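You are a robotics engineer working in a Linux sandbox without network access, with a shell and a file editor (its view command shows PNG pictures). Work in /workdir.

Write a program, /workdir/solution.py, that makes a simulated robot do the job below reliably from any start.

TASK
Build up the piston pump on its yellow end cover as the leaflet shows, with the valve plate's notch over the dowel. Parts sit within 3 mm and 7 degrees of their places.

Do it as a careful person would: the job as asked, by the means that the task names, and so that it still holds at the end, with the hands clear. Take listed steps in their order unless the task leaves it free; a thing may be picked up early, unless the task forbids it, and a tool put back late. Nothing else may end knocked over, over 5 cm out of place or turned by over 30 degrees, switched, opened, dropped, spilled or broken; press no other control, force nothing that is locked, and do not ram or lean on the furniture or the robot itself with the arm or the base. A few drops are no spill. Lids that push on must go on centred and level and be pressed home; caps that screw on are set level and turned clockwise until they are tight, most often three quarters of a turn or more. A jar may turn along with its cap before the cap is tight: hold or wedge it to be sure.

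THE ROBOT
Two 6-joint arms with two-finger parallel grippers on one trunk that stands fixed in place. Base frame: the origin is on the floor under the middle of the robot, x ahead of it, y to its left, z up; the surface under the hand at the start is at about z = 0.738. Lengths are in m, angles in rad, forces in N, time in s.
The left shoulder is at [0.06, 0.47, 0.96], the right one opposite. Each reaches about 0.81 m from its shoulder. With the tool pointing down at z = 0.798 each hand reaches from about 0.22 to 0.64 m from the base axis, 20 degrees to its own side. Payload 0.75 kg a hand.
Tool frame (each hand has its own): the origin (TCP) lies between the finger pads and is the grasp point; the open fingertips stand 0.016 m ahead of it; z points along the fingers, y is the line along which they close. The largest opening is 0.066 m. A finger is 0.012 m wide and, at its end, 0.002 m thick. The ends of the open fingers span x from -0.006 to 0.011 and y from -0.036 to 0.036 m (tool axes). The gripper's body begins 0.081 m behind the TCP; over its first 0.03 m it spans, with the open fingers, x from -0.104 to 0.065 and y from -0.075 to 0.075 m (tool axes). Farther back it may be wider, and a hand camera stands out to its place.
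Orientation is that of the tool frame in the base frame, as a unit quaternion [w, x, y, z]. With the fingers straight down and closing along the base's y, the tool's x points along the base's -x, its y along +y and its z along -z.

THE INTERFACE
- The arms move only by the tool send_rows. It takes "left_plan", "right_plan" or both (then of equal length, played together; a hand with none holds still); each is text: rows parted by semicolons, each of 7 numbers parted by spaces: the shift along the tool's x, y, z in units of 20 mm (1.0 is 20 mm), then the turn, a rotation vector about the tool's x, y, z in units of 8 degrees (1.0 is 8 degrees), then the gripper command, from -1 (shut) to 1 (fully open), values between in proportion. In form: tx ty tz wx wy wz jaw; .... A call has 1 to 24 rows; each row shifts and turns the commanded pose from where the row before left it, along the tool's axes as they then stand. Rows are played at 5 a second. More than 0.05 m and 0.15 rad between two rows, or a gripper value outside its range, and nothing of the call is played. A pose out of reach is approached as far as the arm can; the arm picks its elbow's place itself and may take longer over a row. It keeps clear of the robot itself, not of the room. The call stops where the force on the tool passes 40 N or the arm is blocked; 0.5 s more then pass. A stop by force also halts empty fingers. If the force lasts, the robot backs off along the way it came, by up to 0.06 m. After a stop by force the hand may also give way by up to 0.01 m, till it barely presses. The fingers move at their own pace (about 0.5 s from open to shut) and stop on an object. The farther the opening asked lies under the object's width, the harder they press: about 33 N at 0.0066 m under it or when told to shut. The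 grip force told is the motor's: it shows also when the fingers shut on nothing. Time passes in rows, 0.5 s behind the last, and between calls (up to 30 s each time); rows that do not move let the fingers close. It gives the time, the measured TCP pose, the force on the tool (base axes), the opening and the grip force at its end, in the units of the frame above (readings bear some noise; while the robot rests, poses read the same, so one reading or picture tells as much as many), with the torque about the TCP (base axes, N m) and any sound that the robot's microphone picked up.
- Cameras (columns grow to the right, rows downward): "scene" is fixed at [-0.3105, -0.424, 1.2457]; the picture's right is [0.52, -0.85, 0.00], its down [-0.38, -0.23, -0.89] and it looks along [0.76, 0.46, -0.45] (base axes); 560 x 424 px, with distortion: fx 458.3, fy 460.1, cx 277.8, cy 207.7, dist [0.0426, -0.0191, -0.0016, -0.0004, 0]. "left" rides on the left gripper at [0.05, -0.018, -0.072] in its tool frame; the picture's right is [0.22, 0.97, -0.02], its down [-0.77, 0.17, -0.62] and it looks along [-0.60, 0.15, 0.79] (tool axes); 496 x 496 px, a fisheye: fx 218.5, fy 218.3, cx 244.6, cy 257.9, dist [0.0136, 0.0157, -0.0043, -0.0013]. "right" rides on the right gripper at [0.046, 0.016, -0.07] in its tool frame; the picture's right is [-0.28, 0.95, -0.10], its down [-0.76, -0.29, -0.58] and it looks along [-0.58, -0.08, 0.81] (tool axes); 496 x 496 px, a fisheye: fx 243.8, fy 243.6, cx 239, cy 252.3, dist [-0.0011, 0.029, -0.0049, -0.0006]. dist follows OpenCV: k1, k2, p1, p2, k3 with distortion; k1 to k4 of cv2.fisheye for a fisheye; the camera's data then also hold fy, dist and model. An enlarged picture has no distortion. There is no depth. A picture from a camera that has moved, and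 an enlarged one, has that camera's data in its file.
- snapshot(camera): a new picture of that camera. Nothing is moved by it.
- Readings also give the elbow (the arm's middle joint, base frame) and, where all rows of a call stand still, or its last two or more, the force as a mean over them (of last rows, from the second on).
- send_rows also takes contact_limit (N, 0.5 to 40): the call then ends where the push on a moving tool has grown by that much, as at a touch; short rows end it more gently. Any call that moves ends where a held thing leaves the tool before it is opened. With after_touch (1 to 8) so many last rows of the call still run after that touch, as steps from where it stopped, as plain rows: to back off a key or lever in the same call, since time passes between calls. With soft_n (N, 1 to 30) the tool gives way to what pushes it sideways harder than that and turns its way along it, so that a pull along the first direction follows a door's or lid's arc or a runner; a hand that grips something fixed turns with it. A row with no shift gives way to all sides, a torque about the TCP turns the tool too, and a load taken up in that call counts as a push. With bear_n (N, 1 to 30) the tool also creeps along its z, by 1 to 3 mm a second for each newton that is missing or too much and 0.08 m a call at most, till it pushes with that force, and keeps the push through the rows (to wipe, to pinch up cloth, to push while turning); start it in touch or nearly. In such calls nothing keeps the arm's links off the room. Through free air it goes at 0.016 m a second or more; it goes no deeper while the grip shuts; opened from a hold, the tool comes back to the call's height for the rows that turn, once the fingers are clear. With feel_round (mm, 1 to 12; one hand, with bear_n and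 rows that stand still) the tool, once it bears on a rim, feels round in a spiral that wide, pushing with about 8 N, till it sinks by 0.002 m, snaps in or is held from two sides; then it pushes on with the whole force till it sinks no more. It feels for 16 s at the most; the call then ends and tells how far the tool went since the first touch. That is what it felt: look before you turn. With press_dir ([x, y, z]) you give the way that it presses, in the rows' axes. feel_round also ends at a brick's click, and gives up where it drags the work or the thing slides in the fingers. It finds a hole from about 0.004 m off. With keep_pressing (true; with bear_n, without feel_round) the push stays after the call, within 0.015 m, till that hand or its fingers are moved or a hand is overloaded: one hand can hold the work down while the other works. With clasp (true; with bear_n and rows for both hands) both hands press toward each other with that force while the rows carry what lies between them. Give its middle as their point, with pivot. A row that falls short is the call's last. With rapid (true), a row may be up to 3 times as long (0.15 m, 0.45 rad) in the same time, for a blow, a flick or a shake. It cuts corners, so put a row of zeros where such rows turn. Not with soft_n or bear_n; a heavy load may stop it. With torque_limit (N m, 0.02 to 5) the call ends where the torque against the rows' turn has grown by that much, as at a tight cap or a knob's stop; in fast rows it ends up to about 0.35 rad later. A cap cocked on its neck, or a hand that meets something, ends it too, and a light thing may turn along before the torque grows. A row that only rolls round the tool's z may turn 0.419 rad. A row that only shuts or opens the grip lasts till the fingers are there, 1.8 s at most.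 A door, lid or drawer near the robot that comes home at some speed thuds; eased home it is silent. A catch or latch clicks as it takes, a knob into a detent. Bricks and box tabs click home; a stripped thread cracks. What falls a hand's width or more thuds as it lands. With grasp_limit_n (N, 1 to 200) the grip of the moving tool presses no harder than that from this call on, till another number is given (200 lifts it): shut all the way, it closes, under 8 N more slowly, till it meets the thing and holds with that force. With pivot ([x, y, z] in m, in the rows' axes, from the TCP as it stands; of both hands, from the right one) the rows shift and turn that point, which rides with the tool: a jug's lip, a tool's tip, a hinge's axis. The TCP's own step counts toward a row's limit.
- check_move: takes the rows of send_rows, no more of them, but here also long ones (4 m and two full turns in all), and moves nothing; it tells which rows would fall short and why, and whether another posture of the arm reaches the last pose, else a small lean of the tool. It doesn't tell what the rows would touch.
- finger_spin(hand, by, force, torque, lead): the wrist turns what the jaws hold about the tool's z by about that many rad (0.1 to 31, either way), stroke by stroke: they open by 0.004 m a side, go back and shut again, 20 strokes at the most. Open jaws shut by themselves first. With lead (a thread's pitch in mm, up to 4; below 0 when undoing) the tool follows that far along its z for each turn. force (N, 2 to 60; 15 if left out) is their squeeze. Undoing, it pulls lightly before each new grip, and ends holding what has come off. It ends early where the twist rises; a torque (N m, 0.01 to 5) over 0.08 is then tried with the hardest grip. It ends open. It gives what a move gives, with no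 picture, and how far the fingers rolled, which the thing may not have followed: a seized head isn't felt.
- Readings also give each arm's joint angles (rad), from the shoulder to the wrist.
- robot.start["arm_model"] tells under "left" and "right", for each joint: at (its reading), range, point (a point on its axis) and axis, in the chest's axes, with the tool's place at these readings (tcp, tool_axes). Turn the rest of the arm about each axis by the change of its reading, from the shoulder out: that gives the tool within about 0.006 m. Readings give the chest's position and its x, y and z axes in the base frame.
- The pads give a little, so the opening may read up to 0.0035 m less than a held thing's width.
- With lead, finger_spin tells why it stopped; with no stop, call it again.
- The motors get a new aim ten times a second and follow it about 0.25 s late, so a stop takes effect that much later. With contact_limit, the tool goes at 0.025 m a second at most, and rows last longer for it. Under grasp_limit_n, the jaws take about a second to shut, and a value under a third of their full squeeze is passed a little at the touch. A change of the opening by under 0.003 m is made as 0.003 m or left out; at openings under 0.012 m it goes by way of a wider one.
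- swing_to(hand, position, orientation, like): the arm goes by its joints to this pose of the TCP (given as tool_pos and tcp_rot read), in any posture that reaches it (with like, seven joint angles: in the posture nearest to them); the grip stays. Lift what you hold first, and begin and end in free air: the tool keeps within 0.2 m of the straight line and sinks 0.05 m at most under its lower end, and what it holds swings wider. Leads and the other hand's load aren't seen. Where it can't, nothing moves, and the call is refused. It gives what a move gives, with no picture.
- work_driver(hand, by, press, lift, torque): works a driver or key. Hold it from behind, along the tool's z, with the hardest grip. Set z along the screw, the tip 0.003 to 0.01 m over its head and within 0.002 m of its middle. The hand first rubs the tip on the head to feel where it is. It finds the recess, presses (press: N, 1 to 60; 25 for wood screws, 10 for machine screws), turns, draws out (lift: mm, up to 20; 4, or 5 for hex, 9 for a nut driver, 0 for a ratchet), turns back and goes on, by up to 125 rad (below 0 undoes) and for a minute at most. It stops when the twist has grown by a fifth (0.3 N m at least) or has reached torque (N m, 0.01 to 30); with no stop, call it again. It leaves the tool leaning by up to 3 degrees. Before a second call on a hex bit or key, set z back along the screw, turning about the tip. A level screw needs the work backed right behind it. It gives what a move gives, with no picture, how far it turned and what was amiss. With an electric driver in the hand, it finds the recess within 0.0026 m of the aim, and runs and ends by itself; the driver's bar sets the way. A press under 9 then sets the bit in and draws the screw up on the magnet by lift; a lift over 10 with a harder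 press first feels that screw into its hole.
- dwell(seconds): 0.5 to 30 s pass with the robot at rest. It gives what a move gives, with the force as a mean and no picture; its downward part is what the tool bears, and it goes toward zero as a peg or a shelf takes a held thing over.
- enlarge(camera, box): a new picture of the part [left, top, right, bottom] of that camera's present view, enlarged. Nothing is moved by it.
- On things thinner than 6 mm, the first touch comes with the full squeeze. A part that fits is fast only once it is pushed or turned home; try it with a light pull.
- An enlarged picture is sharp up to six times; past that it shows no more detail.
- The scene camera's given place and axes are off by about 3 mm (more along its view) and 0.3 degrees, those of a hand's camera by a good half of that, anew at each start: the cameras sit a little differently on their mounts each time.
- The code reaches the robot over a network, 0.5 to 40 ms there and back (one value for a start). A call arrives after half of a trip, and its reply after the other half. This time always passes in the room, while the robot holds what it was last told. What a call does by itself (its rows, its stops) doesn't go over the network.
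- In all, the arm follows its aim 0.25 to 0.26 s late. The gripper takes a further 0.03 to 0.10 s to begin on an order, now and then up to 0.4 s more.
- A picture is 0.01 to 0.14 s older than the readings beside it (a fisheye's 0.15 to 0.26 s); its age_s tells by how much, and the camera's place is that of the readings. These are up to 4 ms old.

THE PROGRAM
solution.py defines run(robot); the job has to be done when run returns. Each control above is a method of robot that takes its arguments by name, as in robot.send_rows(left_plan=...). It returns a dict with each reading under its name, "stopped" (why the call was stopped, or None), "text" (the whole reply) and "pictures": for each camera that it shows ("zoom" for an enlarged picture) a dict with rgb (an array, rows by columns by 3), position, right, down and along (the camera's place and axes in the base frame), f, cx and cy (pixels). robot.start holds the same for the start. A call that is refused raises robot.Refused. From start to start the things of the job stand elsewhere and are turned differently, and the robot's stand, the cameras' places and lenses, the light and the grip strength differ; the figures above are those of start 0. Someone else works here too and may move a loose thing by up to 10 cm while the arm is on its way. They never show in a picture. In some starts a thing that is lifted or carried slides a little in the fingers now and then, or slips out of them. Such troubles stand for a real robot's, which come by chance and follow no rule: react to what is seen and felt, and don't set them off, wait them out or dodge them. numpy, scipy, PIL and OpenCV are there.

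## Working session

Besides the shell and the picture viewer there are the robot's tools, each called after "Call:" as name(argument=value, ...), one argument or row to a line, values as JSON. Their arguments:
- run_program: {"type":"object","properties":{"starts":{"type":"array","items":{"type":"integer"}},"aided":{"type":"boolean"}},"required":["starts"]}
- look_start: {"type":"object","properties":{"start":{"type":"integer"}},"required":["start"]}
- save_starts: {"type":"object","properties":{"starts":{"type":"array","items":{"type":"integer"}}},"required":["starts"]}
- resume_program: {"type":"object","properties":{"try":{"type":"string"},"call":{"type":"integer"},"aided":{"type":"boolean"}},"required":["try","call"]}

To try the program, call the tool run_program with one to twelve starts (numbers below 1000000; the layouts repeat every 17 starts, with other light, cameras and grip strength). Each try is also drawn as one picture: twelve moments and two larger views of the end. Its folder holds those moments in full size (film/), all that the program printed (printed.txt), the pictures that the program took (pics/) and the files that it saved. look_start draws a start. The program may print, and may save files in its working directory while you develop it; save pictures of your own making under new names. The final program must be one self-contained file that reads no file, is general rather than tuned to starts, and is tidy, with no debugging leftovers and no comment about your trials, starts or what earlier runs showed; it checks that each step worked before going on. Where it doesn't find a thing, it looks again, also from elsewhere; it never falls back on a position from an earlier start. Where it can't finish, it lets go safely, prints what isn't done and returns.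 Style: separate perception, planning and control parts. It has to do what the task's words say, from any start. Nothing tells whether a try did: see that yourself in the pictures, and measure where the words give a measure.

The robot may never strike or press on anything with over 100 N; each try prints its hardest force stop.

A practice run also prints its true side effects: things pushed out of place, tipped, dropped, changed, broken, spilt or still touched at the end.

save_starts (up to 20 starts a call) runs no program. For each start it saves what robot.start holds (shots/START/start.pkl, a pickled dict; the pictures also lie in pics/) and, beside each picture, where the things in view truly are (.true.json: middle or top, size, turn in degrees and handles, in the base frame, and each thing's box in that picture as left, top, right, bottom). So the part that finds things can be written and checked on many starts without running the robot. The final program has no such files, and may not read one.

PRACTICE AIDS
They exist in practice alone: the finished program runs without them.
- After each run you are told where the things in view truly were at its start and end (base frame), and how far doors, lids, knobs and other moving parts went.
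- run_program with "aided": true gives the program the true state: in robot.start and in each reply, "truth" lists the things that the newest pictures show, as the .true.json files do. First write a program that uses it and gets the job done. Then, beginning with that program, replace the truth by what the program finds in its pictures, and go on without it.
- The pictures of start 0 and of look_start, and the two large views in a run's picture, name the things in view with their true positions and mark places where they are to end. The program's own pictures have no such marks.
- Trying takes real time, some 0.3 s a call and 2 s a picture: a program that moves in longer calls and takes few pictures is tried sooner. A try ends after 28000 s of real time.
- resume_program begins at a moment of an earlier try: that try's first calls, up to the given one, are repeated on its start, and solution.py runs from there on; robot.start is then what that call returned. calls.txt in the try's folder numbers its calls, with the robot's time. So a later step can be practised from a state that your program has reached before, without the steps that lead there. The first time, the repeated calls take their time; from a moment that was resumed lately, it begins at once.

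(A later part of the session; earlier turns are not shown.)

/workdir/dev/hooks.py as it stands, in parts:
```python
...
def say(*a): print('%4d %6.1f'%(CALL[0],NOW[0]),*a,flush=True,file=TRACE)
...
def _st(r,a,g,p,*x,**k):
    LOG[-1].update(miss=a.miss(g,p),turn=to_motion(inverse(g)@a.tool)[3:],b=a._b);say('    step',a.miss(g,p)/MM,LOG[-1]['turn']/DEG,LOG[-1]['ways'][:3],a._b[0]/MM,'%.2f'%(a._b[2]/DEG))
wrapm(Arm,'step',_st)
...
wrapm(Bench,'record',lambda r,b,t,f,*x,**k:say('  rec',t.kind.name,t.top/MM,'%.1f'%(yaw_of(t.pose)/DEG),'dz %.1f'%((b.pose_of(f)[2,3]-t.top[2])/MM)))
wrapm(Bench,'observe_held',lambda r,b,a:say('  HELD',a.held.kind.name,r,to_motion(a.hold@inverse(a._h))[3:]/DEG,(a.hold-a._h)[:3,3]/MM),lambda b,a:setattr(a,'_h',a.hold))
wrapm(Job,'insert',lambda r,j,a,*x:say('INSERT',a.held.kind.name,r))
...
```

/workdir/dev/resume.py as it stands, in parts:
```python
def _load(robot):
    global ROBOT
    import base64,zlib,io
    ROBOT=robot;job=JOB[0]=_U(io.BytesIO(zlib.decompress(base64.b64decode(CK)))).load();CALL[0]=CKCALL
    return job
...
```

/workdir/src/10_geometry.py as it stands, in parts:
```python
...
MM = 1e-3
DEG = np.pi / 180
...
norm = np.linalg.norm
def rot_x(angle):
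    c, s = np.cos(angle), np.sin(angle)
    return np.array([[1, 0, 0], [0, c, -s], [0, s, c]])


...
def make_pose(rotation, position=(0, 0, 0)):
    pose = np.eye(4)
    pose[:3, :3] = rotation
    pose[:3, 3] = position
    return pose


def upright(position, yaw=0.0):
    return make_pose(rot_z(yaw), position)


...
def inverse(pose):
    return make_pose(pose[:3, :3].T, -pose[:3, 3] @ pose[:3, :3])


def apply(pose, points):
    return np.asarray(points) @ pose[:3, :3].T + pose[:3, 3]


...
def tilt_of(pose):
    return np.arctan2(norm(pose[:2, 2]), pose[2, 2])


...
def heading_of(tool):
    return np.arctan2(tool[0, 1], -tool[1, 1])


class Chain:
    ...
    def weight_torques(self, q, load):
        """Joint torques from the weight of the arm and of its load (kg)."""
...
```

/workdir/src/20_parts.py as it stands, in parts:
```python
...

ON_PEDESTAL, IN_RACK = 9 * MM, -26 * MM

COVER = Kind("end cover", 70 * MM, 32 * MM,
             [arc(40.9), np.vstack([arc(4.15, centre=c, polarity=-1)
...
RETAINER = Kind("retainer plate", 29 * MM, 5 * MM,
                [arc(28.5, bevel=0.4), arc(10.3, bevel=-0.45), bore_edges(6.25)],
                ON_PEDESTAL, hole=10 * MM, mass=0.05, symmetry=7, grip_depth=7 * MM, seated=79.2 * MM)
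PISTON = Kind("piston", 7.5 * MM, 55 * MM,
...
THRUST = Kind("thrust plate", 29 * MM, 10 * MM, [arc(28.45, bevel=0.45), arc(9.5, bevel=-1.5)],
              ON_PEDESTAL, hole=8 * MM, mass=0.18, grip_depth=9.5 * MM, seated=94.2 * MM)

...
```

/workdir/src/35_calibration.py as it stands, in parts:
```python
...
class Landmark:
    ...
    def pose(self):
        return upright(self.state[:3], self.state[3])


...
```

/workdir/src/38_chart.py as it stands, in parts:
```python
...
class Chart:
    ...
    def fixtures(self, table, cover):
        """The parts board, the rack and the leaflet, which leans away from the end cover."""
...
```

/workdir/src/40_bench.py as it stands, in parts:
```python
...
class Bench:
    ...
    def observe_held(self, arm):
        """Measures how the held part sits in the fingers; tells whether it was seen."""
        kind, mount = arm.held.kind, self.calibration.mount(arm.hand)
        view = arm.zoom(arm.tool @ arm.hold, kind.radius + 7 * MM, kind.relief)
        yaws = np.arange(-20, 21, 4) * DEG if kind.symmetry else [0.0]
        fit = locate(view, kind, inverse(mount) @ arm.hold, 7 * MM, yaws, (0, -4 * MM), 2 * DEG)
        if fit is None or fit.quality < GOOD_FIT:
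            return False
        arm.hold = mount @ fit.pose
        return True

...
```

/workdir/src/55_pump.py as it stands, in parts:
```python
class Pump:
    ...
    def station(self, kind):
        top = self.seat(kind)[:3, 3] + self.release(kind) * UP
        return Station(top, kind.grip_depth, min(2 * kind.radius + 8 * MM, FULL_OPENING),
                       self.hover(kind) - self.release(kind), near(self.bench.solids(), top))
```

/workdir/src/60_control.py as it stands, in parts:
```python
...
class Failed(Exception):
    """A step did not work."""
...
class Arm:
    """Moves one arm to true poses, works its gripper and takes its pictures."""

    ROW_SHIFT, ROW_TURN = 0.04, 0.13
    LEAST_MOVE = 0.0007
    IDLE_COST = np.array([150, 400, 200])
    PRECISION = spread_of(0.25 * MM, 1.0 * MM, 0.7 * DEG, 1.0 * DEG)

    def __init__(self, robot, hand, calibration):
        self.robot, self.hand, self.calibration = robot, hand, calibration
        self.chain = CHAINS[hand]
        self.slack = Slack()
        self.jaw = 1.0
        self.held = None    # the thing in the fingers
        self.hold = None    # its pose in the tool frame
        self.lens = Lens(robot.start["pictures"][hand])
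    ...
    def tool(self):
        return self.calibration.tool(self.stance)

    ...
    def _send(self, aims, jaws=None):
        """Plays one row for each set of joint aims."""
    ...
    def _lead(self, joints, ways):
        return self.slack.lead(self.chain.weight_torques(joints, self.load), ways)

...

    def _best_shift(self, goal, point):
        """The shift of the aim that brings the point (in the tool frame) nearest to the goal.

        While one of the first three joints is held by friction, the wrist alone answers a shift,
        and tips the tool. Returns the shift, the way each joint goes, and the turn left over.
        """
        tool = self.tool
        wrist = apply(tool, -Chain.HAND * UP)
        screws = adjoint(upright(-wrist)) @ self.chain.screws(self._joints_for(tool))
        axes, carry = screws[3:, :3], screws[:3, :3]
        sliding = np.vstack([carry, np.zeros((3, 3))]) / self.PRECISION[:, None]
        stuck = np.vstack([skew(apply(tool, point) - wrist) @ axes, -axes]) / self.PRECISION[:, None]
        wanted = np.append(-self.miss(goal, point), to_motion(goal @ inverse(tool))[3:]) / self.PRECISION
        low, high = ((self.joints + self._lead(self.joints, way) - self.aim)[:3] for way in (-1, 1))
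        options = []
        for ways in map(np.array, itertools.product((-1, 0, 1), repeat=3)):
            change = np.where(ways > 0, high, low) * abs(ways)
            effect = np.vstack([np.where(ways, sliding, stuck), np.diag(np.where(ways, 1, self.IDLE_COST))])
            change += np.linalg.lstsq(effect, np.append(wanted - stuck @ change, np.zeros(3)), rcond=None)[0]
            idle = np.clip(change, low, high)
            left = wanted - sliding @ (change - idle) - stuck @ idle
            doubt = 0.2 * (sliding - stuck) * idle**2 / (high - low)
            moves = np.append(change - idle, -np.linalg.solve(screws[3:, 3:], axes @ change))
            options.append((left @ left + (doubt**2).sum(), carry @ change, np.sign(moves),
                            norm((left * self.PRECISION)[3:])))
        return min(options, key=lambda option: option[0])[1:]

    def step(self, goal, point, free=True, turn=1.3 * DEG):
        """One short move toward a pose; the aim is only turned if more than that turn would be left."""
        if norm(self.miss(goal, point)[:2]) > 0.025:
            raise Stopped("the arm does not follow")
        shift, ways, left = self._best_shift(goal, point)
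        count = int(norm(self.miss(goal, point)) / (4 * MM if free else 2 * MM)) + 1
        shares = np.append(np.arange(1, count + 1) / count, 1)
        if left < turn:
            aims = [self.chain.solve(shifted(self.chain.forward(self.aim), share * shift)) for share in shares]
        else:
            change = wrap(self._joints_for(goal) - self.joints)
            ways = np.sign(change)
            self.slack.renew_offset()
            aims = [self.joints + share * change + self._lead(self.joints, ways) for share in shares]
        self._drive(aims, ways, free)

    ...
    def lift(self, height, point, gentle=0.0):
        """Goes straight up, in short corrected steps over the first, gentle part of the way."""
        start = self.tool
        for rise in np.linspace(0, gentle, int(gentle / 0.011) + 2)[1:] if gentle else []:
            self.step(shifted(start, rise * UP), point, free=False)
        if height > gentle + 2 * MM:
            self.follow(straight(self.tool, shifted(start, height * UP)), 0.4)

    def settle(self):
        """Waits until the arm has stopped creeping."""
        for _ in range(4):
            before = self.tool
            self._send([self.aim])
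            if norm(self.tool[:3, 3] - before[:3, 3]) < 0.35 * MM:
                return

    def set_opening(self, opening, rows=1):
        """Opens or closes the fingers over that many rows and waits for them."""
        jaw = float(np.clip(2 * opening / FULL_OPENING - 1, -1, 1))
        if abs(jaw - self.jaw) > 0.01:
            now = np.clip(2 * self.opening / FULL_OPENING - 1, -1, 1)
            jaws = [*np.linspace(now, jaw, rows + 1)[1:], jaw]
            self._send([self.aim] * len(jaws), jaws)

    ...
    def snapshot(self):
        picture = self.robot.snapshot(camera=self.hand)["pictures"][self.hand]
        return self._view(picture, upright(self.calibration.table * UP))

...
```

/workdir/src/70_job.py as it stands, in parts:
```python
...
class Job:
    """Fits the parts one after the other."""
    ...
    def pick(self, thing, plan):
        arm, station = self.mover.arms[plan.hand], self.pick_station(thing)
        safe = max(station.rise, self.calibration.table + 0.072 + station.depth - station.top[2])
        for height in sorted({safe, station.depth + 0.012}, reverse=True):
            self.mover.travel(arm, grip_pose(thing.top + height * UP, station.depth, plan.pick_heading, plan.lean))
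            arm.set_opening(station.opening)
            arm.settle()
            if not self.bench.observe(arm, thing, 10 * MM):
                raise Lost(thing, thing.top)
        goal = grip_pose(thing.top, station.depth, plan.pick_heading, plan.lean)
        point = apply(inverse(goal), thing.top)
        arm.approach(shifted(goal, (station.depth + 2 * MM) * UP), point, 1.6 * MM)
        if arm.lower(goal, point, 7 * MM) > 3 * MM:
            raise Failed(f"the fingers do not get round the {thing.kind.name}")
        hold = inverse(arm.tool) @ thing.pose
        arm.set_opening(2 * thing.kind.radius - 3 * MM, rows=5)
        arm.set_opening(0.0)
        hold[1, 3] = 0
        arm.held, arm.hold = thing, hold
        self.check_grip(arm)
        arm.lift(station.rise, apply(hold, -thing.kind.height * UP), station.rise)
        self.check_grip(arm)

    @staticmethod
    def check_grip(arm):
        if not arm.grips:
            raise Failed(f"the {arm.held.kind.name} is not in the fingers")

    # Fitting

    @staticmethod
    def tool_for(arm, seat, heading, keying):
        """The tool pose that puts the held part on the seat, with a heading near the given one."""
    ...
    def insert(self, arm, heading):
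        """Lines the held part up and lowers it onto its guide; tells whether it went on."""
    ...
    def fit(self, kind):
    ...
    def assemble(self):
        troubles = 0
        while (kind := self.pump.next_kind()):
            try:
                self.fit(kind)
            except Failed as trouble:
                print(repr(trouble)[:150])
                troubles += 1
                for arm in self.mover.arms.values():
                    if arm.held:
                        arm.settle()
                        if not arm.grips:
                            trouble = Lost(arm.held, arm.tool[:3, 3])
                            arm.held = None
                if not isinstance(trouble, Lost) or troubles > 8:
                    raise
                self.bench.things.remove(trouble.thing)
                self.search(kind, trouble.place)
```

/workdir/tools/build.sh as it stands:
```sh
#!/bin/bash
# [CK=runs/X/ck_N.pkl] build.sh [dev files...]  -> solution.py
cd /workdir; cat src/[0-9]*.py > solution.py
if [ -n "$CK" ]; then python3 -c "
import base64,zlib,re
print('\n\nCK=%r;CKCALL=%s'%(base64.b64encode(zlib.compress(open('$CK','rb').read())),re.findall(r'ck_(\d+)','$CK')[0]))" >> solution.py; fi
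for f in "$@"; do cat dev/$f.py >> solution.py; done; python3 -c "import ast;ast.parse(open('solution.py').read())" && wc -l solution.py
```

```bash
cd /workdir && python3 - <<'E'
from tools.sub import sub
sub('60_control.py','''    IDLE_COST = np.array([150, 400, 200])
''','''    IDLE_COST = np.array([150, 400, 200])
    STIFFNESS = np.array([210, 210, 200, 65, 70, 20])
''')
sub('60_control.py','''    def _best_shift(self''','''    def bear(self, poses, force):
        """Plays one row for each pose while the hand presses down with about that force."""
        aims = []
        for joints in map(self._joints_for, poses):
            torques = self.chain.weight_torques(joints, force / 9.81) - self.chain.weight_torques(joints, 0)
            aims.append(joints + torques / self.STIFFNESS + self._lead(joints, np.clip(torques, -1, 1)))
        self._send(aims)

    def _best_shift(self''')
sub('60_control.py',"and tips the tool. Returns the shift, the way each joint goes, and the turn left over.","and tips the tool. Returns the shift, the way each joint goes, and the motion left over.")
sub('60_control.py','''            options.append((left @ left + (doubt**2).sum(), carry @ change, np.sign(moves),
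                            norm((left * self.PRECISION)[3:])))''','''            options.append((left @ left + (doubt**2).sum(), carry @ change, np.sign(moves), left * self.PRECISION))''')
sub('60_control.py',"        if left < turn:","        if norm(left[3:]) < turn and abs(left[2]) < 2.5 * MM:")
sub('20_parts.py',"symmetry=7, grip_depth=7 * MM, seated=79.2","symmetry=7, grip_depth=9.5 * MM, seated=79.2")
sub('20_parts.py',"mass=0.18, grip_depth=9.5 * MM","mass=0.18, grip_depth=11.5 * MM")
sub('20_parts.py',"ON_PEDESTAL, IN_RACK = 9 * MM, -26 * MM\n","ON_PEDESTAL, IN_RACK = 9 * MM, -26 * MM\nWIDEST_SPIGOT = 10 * MM\n")
sub('40_bench.py',"7 * MM, yaws, (0, -4 * MM), 2 * DEG)","7 * MM, yaws, (0, -4 * MM), 4 * DEG)")
sub('70_job.py','''        self.check_grip(arm)
        arm.lift(station.rise''','''        self.check_grip(arm)
        if thing.kind.berth == ON_PEDESTAL and thing.kind.hole <= WIDEST_SPIGOT and not self.tip_loose(arm):
            arm.held = None
            arm.set_opening(station.opening)
            arm.lift(station.rise, point)
            raise Failed(f"the {thing.kind.name} sits tight on its spigot")
        arm.lift(station.rise''')
sub('70_job.py','''    @staticmethod
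    def check_grip''','''    def tip_loose(self, arm):
        """Tips a gripped plate toward the board's middle, so that the board stays down; tells if it gave.

        A plate that sits tight on its spigot would take the board along if it were simply lifted.
        """
        start, axis = arm.tool, upright(arm.held.top, heading_of(arm.tool))
        way = -np.sign(apply(inverse(axis), self.bench.fixtures[0].pose[:3, 3])[1])
        for first, last, rows in ((0, 7, 20), (7, 8, 24), (8, 9, 24), (9, 10, 24)):
            arm.bear([axis @ make_pose(rot_x(way * angle * DEG)) @ inverse(axis) @ start
                      for angle in np.linspace(first, last, rows)], 4.0)
            if self.bench.observe_held(arm) and tilt_of(arm.tool @ arm.hold) > 5 * DEG:
                return True
        return False

    @staticmethod
    def check_grip''')
sub('70_job.py','''                if not isinstance(trouble, Lost) or troubles > 8:
                    raise
''','''                if 'tight' in str(trouble) and troubles < 12:
                    continue
                if not isinstance(trouble, Lost) or troubles > 8:
                    raise
''')
s=open('dev/hooks.py').read()
s=s.replace("'%.2f'%(a._b[2]/DEG)","'%.2f'%(norm(a._b[2][3:])/DEG)").replace("(a.hold-a._h)[:3,3]/MM)","(a.hold-a._h)[:3,3]/MM,'tilt %.1f'%(tilt_of(a.tool@a.hold)/DEG),'M %.2f'%norm(a._ft[3:5]))")
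open('dev/hooks.py','w').write(s)
E
cat > dev/x1.py <<'E'
def _run(robot):
    job=_load(robot);b=job.bench
    def ins(arm,*a): 
        arm.settle();b.observe_held(arm);arm.snapshot();say('X lifted')
        if arm.held.kind is THRUST: raise SystemExit
        return Job.insert(job,arm,*a)
    job.insert=ins;globals()['_P']=type('P',(),dict(__init__=lambda *a:None,dump=lambda *a:None))
    for kind in (RETAINER,THRUST):
        for i in range(8):
            try: job.fit(kind);break
            except Failed as e:
                if 'tight' not in str(e): raise
E
CK=runs/018_start2/ck_444.pkl tools/build.sh hooks resume x1
```

```text
1925 solution.py
```

Call:
resume_program(
  try="018_start2",
  call=444,
)

```text
start 2: the program ran to its end; ended at 671 s after 125 calls; force stops 0; side effects: us pump swash is still touched; picture: runs/032_start2/film.png
truly, at the start (base frame, m): valve plate middle [0.36, 0.288, 0.764], turned 90.0 degrees; cylinder barrel middle [0.432, 0.316, 0.773], turned -5.0 degrees; barrel spring middle [0.604, 0.11, 0.748], turned 55.0 degrees; ball guide middle [0.366, -0.057, 0.75], turned 84.0 degrees; retainer plate middle [0.379, 0.113, 0.763], turned -82.0 degrees; drive shaft middle [0.505, -0.367, 0.811], turned -65.0 degrees; thrust plate middle [0.369, 0.201, 0.765], turned -172.0 degrees; pump piston middle [0.543, -0.187, 0.77], turned 102.0 degrees; pump piston middle [0.355, -0.375, 0.77], turned -61.0 degrees; pump piston middle [0.376, -0.282, 0.77], turned 104.0 degrees; pump piston middle [0.412, -0.46, 0.77], turned -44.0 degrees; pump piston middle [0.588, -0.105, 0.77], turned 4.0 degrees; pump piston middle [0.486, -0.183, 0.77], turned -44.0 degrees; pump piston middle [0.563, -0.237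, 0.77], turned 58.0 degrees; pump end cover middle [0.491, -0.069, 0.761], turned -140.0 degrees; parts board middle [0.417, 0.206, 0.753], turned -84.0 degrees
truly, at the end (base frame, m): valve plate middle [0.491, -0.068, 0.778], turned -141.0 degrees; cylinder barrel middle [0.491, -0.067, 0.804], turned -45.0 degrees; barrel spring middle [0.491, -0.067, 0.832], turned 26.0 degrees; ball guide middle [0.492, -0.067, 0.846], turned 74.0 degrees; retainer plate middle [0.492, -0.067, 0.848], turned -97.0 degrees; drive shaft middle [0.491, -0.067, 0.817], turned -33.0 degrees; thrust plate middle [0.367, 0.203, 0.79], turned -172.0 degrees; pump piston middle [0.543, -0.187, 0.77], turned 102.0 degrees; pump piston middle [0.355, -0.375, 0.77], turned -61.0 degrees; pump piston middle [0.376, -0.282, 0.77], turned 104.0 degrees; pump piston middle [0.412, -0.46, 0.77], turned -44.0 degrees; pump piston middle [0.588, -0.105, 0.77], turned 4.0 degrees; pump piston middle [0.486, -0.183, 0.77], turned -44.0 degrees; pump piston middle [0.563, -0.237, 0.77], turned 58.0 degrees; parts board middle [0.413, 0.207, 0.753], turned -84.0 degrees; piston block middle [0.476, -0.303, 0.757], turned -89.0 degrees
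", line 1790, in <genexpr>
    if not any(self.insert(arm, plan.place_heading) for _ in range(3)):
               ~~~~~~~~~~~^^^^^^^^^^^^^^^^^^^^^^^^^
  File "solution.py", line 1918, in ins
    if arm.held.kind is THRUST: raise SystemExit
                                ^^^^^^^^^^^^^^^^
SystemExit
```

```bash
cd /workdir && cat > tools/t.sh <<'E'
#!/bin/bash
# t.sh PATTERN [run prefix] [width]
grep -hE "$1" /workdir/runs/${2:-$(ls /workdir/runs | tail -1 | cut -c1-3)*}/trace.txt | sed 's/\(\.[0-9]\)[0-9]* /\1 /g; s/\(\.[0-9]\)[0-9]*\]/\1]/g; s/  */ /g; s/\[ /[/g; s/ \]/]/g' | cut -c1-${3:-130}
E
chmod +x tools/t.sh; tools/t.sh "PICK|HELD|TROUBLE|INSERT| X "; CK=runs/018_start1/ck_440.pkl tools/build.sh hooks resume x1
```

```text
 444 0.0 PICK retainer plate [382.2 113.9 767.3] right lean 33 head 73 -> 58 cost 0.5 real 1 cpu 1
 473 543.7 HELD retainer plate True [-5.1 0.5 -2.1] [1.0 -0.0 -0.7] tilt 0.7 M 0.96
 475 549.1 HELD retainer plate True [-0.5 -0.1 -0.2] [-0.1 -0.0 0.2] tilt 1.2 M 0.73
 477 554.5 HELD retainer plate True [0.0 0.3 0.0] [-0.0 0.0 0.0] tilt 2.0 M 0.54
 479 560.0 HELD retainer plate True [-0.3 -0.1 -0.1] [-0.1 -0.0 0.3] tilt 2.9 M 0.95
 481 562.7 TROUBLE the retainer plate sits tight on its spigot
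 481 562.7 PICK retainer plate [381.2 112.5 765.2] right lean 33 head 71 -> 58 cost 1.2 real 76 cpu 2
 500 584.0 HELD retainer plate True [5.1 0.1 2.3] [0.8 0.3 -1.5] tilt 12.5 M 0.21
 504 589.1 HELD retainer plate True [0.0 0.3 0.1] [-0.0 0. 0.0] tilt 12.5 M 0.08
 505 589.1 X lifted
 510 595.8 HELD retainer plate True [1.0 1.1 1.0] [-0.1 0.1 -0.0] tilt 1.8 M 0.06
 516 598.8 HELD retainer plate True [-0.9 -1.0 -0.9] [0.1 -0.1 0.0] tilt 1.4 M 0.11
 527 612.8 INSERT retainer plate True
 535 619.3 PICK thrust plate [373.3 201.5 770.0] left lean 44 head -76 -> -66 cost 1.2 real 139 cpu 3
 563 665.3 HELD thrust plate True [0.9 -0.1 0.9] [0.9 0.2 -1.6] tilt 5.2 M 0.27
 568 670.8 HELD thrust plate True [0.2 -0.3 0.2] [0.3 -0.1 -0.8] tilt 4.6 M 0.06
 569 670.8 X lifted
1925 solution.py
```

```bash
cd /workdir && wc -l src/*.py dev/*.py && cat tools/build.sh && cat src/10_geometry.py src/20_parts.py
```

```text
  226 src/10_geometry.py
  104 src/20_parts.py
  297 src/30_views.py
  115 src/35_calibration.py
   66 src/38_chart.py
  154 src/40_bench.py
  211 src/50_planning.py
   60 src/55_pump.py
  289 src/60_control.py
   43 src/65_mover.py
  258 src/70_job.py
    8 src/90_run.py
   29 dev/aided.py
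   71 dev/hooks.py
    8 dev/resume.py
   12 dev/x1.py
   14 dev/x1base.py
   37 dev/x_twohand.py
 2002 total
#!/bin/bash
# [CK=runs/X/ck_N.pkl] build.sh [dev files...]  -> solution.py
cd /workdir; cat src/[0-9]*.py > solution.py
if [ -n "$CK" ]; then python3 -c "
import base64,zlib,re
print('\n\nCK=%r;CKCALL=%s'%(base64.b64encode(zlib.compress(open('$CK','rb').read())),re.findall(r'ck_(\d+)','$CK')[0]))" >> solution.py; fi
for f in "$@"; do cat dev/$f.py >> solution.py; done; python3 -c "import ast;ast.parse(open('solution.py').read())" && wc -l solution.py
"""Build up the rotating group of an axial piston pump on its end cover.

The parts go on in the leaflet's order: valve plate, drive shaft, cylinder barrel, spring, ball
guide, retainer plate, seven pistons, thrust plate.

Geometry     rigid motions, the arms' kinematics and the shapes of the hand and the parts.
Perception   finds parts by fitting their edges in the hand cameras' pictures, and learns from
             the same fits how far the hands truly lie from their readings.
Planning     chooses hands, grips and paths that are within reach and clear of everything.
Control      drives the soft arms along those paths and closes the loop on their readings.
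Job          looks, picks, fits and checks, one part after the other.
"""
import itertools
from dataclasses import dataclass

import cv2
import numpy as np

# ------------------------------------------------------------------------------------------------
# Geometry
# ------------------------------------------------------------------------------------------------

MM = 1e-3
DEG = np.pi / 180
TURN = 2 * np.pi
UP = np.array([0.0, 0.0, 1.0])
SIDE = {"left": -1, "right": 1}
OTHER = {"left": "right", "right": "left"}
norm = np.linalg.norm


def rot_x(angle):
    c, s = np.cos(angle), np.sin(angle)
    return np.array([[1, 0, 0], [0, c, -s], [0, s, c]])


def rot_y(angle):
    c, s = np.cos(angle), np.sin(angle)
    return np.array([[c, 0, s], [0, 1, 0], [-s, 0, c]])


def rot_z(angle):
    c, s = np.cos(angle), np.sin(angle)
    return np.array([[c, -s, 0], [s, c, 0], [0, 0, 1]])


def wrap(angle, period=TURN):
    return (angle + period / 2) % period - period / 2


def skew(v):
    return np.array([[0, -v[2], v[1]], [v[2], 0, -v[0]], [-v[1], v[0], 0]])


def make_pose(rotation, position=(0, 0, 0)):
    pose = np.eye(4)
    pose[:3, :3] = rotation
    pose[:3, 3] = position
    return pose


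def upright(position, yaw=0.0):
    return make_pose(rot_z(yaw), position)


def shifted(pose, shift):
    return make_pose(pose[:3, :3], pose[:3, 3] + shift)


def inverse(pose):
    return make_pose(pose[:3, :3].T, -pose[:3, 3] @ pose[:3, :3])


def apply(pose, points):
    return np.asarray(points) @ pose[:3, :3].T + pose[:3, 3]


def to_pose(motion):
    """The pose given by a shift and a rotation vector."""
    return make_pose(cv2.Rodrigues(np.array(motion[3:], float))[0], motion[:3])


def to_motion(pose):
    """The shift and the rotation vector of a pose."""
    r = pose[:3, :3]
    axis = np.array([r[2, 1] - r[1, 2], r[0, 2] - r[2, 0], r[1, 0] - r[0, 1]]) / 2
    sine = norm(axis) + 1e-15
    return np.concatenate([pose[:3, 3], axis * np.arctan2(sine, (np.trace(r) - 1) / 2) / sine])


def adjoint(pose):
    """Carries small motions from the pose's own axes into the outer frame."""
    matrix = np.zeros((6, 6))
    matrix[:3, :3] = matrix[3:, 3:] = pose[:3, :3]
    matrix[:3, 3:] = skew(pose[:3, 3]) @ pose[:3, :3]
    return matrix


def yaw_of(pose):
    return np.arctan2(pose[1, 0] - pose[0, 1], pose[0, 0] + pose[1, 1])


def tilt_of(pose):
    return np.arctan2(norm(pose[:2, 2]), pose[2, 2])


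def level_distance(a, b):
    return norm(a[:2, 3] - b[:2, 3])


def direction(heading):
    return np.array([np.cos(heading), np.sin(heading), 0.0])


def tool_rotation(heading, lean):
    """Fingers down, leaning toward the heading, with the hand's camera on top."""
    return rot_z(heading) @ rot_y(-lean) @ np.diag([1.0, -1.0, -1.0])


def heading_of(tool):
    return np.arctan2(tool[0, 1], -tool[1, 1])


class Chain:
    """Nominal kinematics of one arm."""

    UPPER_ARM = np.hypot(0.3, 0.05955)
    ELBOW_BEND = np.arctan2(0.05955, 0.3)
    FOREARM = 0.3
    HAND = 0.19974
    ELBOW_MASS, WRIST_MASS, HAND_MASS = 0.85, 0.55, 0.6
    LOWER = np.array([-3.05, -1.8, 0.25, -3.05, -1.83, -3.05])
    UPPER = np.array([3.05, 1.22, 3.1, 3.05, 2.19, 3.05])

    def __init__(self, hand):
        self.side = SIDE[hand]
        self.shoulder = np.array([0.06, -self.side * 0.47, 0.96])

    def _links(self, q):
        base = rot_z(self.side * q[0])
        elbow = self.shoulder + base @ rot_y(q[1] + self.ELBOW_BEND)[:, 2] * self.UPPER_ARM
        forearm = base @ rot_y(q[1] + q[2] - np.pi / 2) @ rot_x(self.side * q[3])
        wrist = elbow + forearm[:, 0] * self.FOREARM
        hand = forearm @ rot_y(q[4] + np.pi / 2) @ rot_z(self.side * q[5])
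        return base, elbow, forearm, wrist, make_pose(hand, wrist + hand[:, 2] * self.HAND)

    def _axes(self, base, forearm, tool):
        return np.array([self.side * UP, base[:, 1], base[:, 1],
                         self.side * forearm[:, 0], forearm[:, 1], self.side * tool[:3, 2]])

    def forward(self, q):
        return self._links(q)[-1]

    def screws(self, q):
        """Each joint's motion per radian, as columns in the base frame."""
        base, elbow, forearm, wrist, tool = self._links(q)
        axes = self._axes(base, forearm, tool)
        points = np.array([self.shoulder, self.shoulder, elbow, wrist, wrist, wrist])
        return np.vstack([np.cross(points, axes).T, axes.T])

    def weight_torques(self, q, load):
        """Joint torques from the weight of the arm and of its load (kg)."""
        base, elbow, forearm, wrist, tool = self._links(q)
        mass = self.WRIST_MASS + self.HAND_MASS + load
        at_wrist = (self.HAND_MASS * (apply(tool, [-0.025, 0, -0.09]) - wrist)
                    + load * (tool[:3, 3] - wrist))
        at_elbow = at_wrist + mass * (wrist - elbow)
        at_shoulder = at_elbow + (mass + self.ELBOW_MASS) * (elbow - self.shoulder)
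        moments = np.array([at_shoulder, at_shoulder, at_elbow, at_wrist, at_wrist, at_wrist])
        axes = self._axes(base, forearm, tool)
        return 9.81 * (axes[:, 1] * moments[:, 0] - axes[:, 0] * moments[:, 1])

    def wrist(self, tool):
        """The wrist's bearing, distance and height, seen from the shoulder."""
        x, y, z = tool[:3, 3] - tool[:3, 2] * self.HAND - self.shoulder
        return np.array([np.arctan2(y, x), np.hypot(x, y), z])

    def bearing(self, position):
        return np.arctan2(position[1] - self.shoulder[1], position[0] - self.shoulder[0])

    def solve(self, tool):
        """Joint angles for a tool pose; out of reach, the arm is stretched toward it."""
        bearing, distance, height = self.wrist(tool)
        a, b = self.UPPER_ARM, self.FOREARM
        span = min(max(np.hypot(distance, height), 0.05), a + b - 1e-6)
        shoulder = np.arctan2(distance, height) - np.arccos((a * a + span**2 - b * b) / (2 * a * span))
        elbow = np.arccos((span**2 - a * a - b * b) / (2 * a * b))
        m = (rot_z(bearing) @ rot_y(shoulder + elbow - np.pi / 2)).T @ tool[:3, :3]
        return np.array([self.side * bearing, shoulder - self.ELBOW_BEND, elbow + self.ELBOW_BEND,
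                         self.side * np.arctan2(m[1, 2], -m[2, 2]),
                         np.arctan2(np.hypot(m[1, 2], m[2, 2]), m[0, 2]),
                         self.side * np.arctan2(m[0, 1], -m[0, 0])])


CHAINS = {hand: Chain(hand) for hand in SIDE}

FULL_OPENING = 0.066
FINGER_END = 0.016


def finger_section(back, opening, side):
    """Corners, in the tool frame, of a finger's cross-section that far back from its end."""
    low, high = -0.8 * MM - 0.38 * back, 9.2 * MM + 0.22 * back
    inner, outer = opening / 2 + 0.08 * back, opening / 2 + 1.6 * MM + 0.38 * back
    return np.array([[x, side * y, FINGER_END - back]
                     for x, y in ((low, inner), (high, inner), (high, outer), (low, outer))])


@dataclass
class Solid:
    """A prism hanging down from its pose: a rectangle of the half sizes, grown by the radius."""

    pose: np.ndarray
    height: float
    radius: float = 0.0
    half: tuple = (0.0, 0.0)

    def distances(self, points):
        local = (points - self.pose[:3, 3]) @ self.pose[:3, :3]
        x, y = abs(local[:, 0]) - self.half[0], abs(local[:, 1]) - self.half[1]
        aside = corner_distance(x, y) - self.radius
        return corner_distance(aside, abs(local[:, 2] + self.height / 2) - self.height / 2)


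def corner_distance(a, b):
    return np.hypot(np.maximum(a, 0), np.maximum(b, 0)) + np.minimum(np.maximum(a, b), 0)


def arc(radius, z=0.0, centre=(0.0, 0.0), start=0.0, end=TURN, polarity=0, wall=0.0, bevel=0.0):
    """Edge samples on a level arc given in mm: position, tangent, polarity, wall and bevel.

    The polarity is 1 where the inside is known to be the brighter side, -1 for the outside.
    A wall of that depth under the arc faces outward, or inward if negative; where the camera
    sees it, the outline runs along its foot. A bevel, signed likewise, shows either of its edges.
    """
    count = int(np.clip(5 * radius, 30, 90) * (end - start) / TURN)
    angle = start + (np.arange(count) + 0.5) * (end - start) / count
    c, s, one = np.cos(angle), np.sin(angle), np.ones(count)
    return np.column_stack([(centre[0] + radius * c) * MM, (centre[1] + radius * s) * MM,
                            z * MM * one, -s, c, 0 * one, np.outer(one, [polarity, wall * MM, bevel * MM])])


def cylinder_points(radius, height, rings=2):
    rim = arc(radius / MM)[::2, :3]
    return np.vstack([rim - depth * UP for depth in np.linspace(0, height, rings)])


def line(start, end, count=6):
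    """Edge samples on a straight line given in mm."""
    start, along = np.array(start) * MM, np.subtract(end, start) * MM
    return np.array([[*(start + along * (i + 0.5) / count), *(along / norm(along)), 0, 0, 0]
                     for i in range(count)])


BORES = [19.5 * MM * direction(TURN / 4 + i * TURN / 7) for i in range(7)]
DOWEL = np.array([0.0, -25.0, 3.0]) * MM


def bore_edges(radius):
    return np.vstack([arc(radius, centre=bore / MM, bevel=5.87 - radius) for bore in BORES])


@dataclass(eq=False)
class Kind:
    """A kind of part. Its frame lies in the middle of its top face, with z up."""

    name: str
    radius: float
    height: float
    curves: list              # groups of edge samples, all of which show on the real thing
    berth: float = 0.0        # how far a pedestal raises it over the board, or the rack lets it sink
    hole: float = 0.0
    mass: float = 0.0
    symmetry: int = 0         # number of equal turns; 0 for a plain round part
    tint: int = 0             # 1 if it is more red than blue, -1 if more blue than red
    grip_depth: float = 0.0   # how far under the top the fingers end
    seated: float = 0.0       # height of its top over the cover's face in the finished pump

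    def __post_init__(self):
        self.edges = np.vstack(self.curves)
        self.relief = (abs(self.edges[:, 7]) - self.edges[:, 2]).max()
        self.groups = np.repeat(np.arange(len(self.curves)), [len(c) for c in self.curves])

    def edges_from(self, eye):
        """The edge samples as they show from a point in the part's frame."""
        edges = self.edges.copy()
        outward = np.cross(edges[:, 3:6], UP)
        facing = ((eye - edges[:, :3]) * outward).sum(1) * edges[:, 7] > 0
        edges[facing, 2] -= abs(edges[facing, 7])
        return edges


ON_PEDESTAL, IN_RACK = 9 * MM, -26 * MM
WIDEST_SPIGOT = 10 * MM

COVER = Kind("end cover", 70 * MM, 32 * MM,
             [arc(40.9), np.vstack([arc(4.15, centre=c, polarity=-1)
                                    for c in itertools.product((-44, 44), repeat=2)])],
             hole=30 * MM, symmetry=4, tint=1)
VALVE = Kind("valve plate", 29 * MM, 8 * MM,
             [arc(28.5, start=-80 * DEG, end=260 * DEG, bevel=0.4), arc(13.3, bevel=-1.1),
              np.vstack([arc(r, start=a - 48 * DEG, end=a + 48 * DEG)
                         for r in (16.1, 23) for a in (0, np.pi)]),
              np.vstack([line((-3, -28, 0), (-3, -23.5, 0)), line((3, -28, 0), (3, -23.5, 0)),
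                         line((-2.5, -23, 0), (2.5, -23, 0))])],
             ON_PEDESTAL, hole=12 * MM, mass=0.1, symmetry=1, grip_depth=6.5 * MM, seated=8 * MM)
SHAFT = Kind("drive shaft", 7.5 * MM, 130 * MM, [arc(5.5), arc(7.5, z=-2)],
             IN_RACK, mass=0.17, grip_depth=20 * MM, seated=108 * MM)
BARREL = Kind("cylinder barrel", 29 * MM, 44 * MM,
              [arc(28.45, bevel=0.45), arc(8.9, bevel=-1.05), bore_edges(6.6)],
              hole=8 * MM, mass=0.5, symmetry=7, grip_depth=20 * MM, seated=52 * MM)
SPRING = Kind("spring", 11 * MM, 12 * MM, [arc(10.9, z=-1.3, wall=9.4), arc(8.4, z=-1.3, wall=-9.4)],
              hole=8 * MM, mass=0.01, tint=-1, grip_depth=9 * MM, seated=64 * MM)
GUIDE = Kind("ball guide", 12 * MM, 16 * MM, [arc(7.95), arc(8.97), arc(11.95, z=-8, wall=8)],
             hole=8 * MM, mass=0.02, tint=1, grip_depth=13.5 * MM, seated=80 * MM)
RETAINER = Kind("retainer plate", 29 * MM, 5 * MM,
                [arc(28.5, bevel=0.4), arc(10.3, bevel=-0.45), bore_edges(6.25)],
                ON_PEDESTAL, hole=10 * MM, mass=0.05, symmetry=7, grip_depth=9.5 * MM, seated=79.2 * MM)
PISTON = Kind("piston", 7.5 * MM, 55 * MM,
              [arc(7.05, bevel=0.4), arc(5.2, polarity=-1), arc(4.37, polarity=1)],
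              IN_RACK, mass=0.04, tint=1, grip_depth=7 * MM, seated=84.2 * MM)
THRUST = Kind("thrust plate", 29 * MM, 10 * MM, [arc(28.45, bevel=0.45), arc(9.5, bevel=-1.5)],
              ON_PEDESTAL, hole=8 * MM, mass=0.18, grip_depth=11.5 * MM, seated=94.2 * MM)

ORDER = [VALVE, SHAFT, BARREL, SPRING, GUIDE, RETAINER, *[PISTON] * 7, THRUST]
MOST_DISTINCT_FIRST = [VALVE, RETAINER, BARREL, THRUST, PISTON, SPRING, GUIDE, SHAFT]

BOARD_SIZE = (0.19, 0.27, 0.009)
RACK_SIZE = (0.096, 0.176, 0.03)
LEAFLET_STAND, LEAFLET_HEIGHT, LEAFLET_SLOPE = (0.193, 0.42), 0.297, 63 * DEG
```

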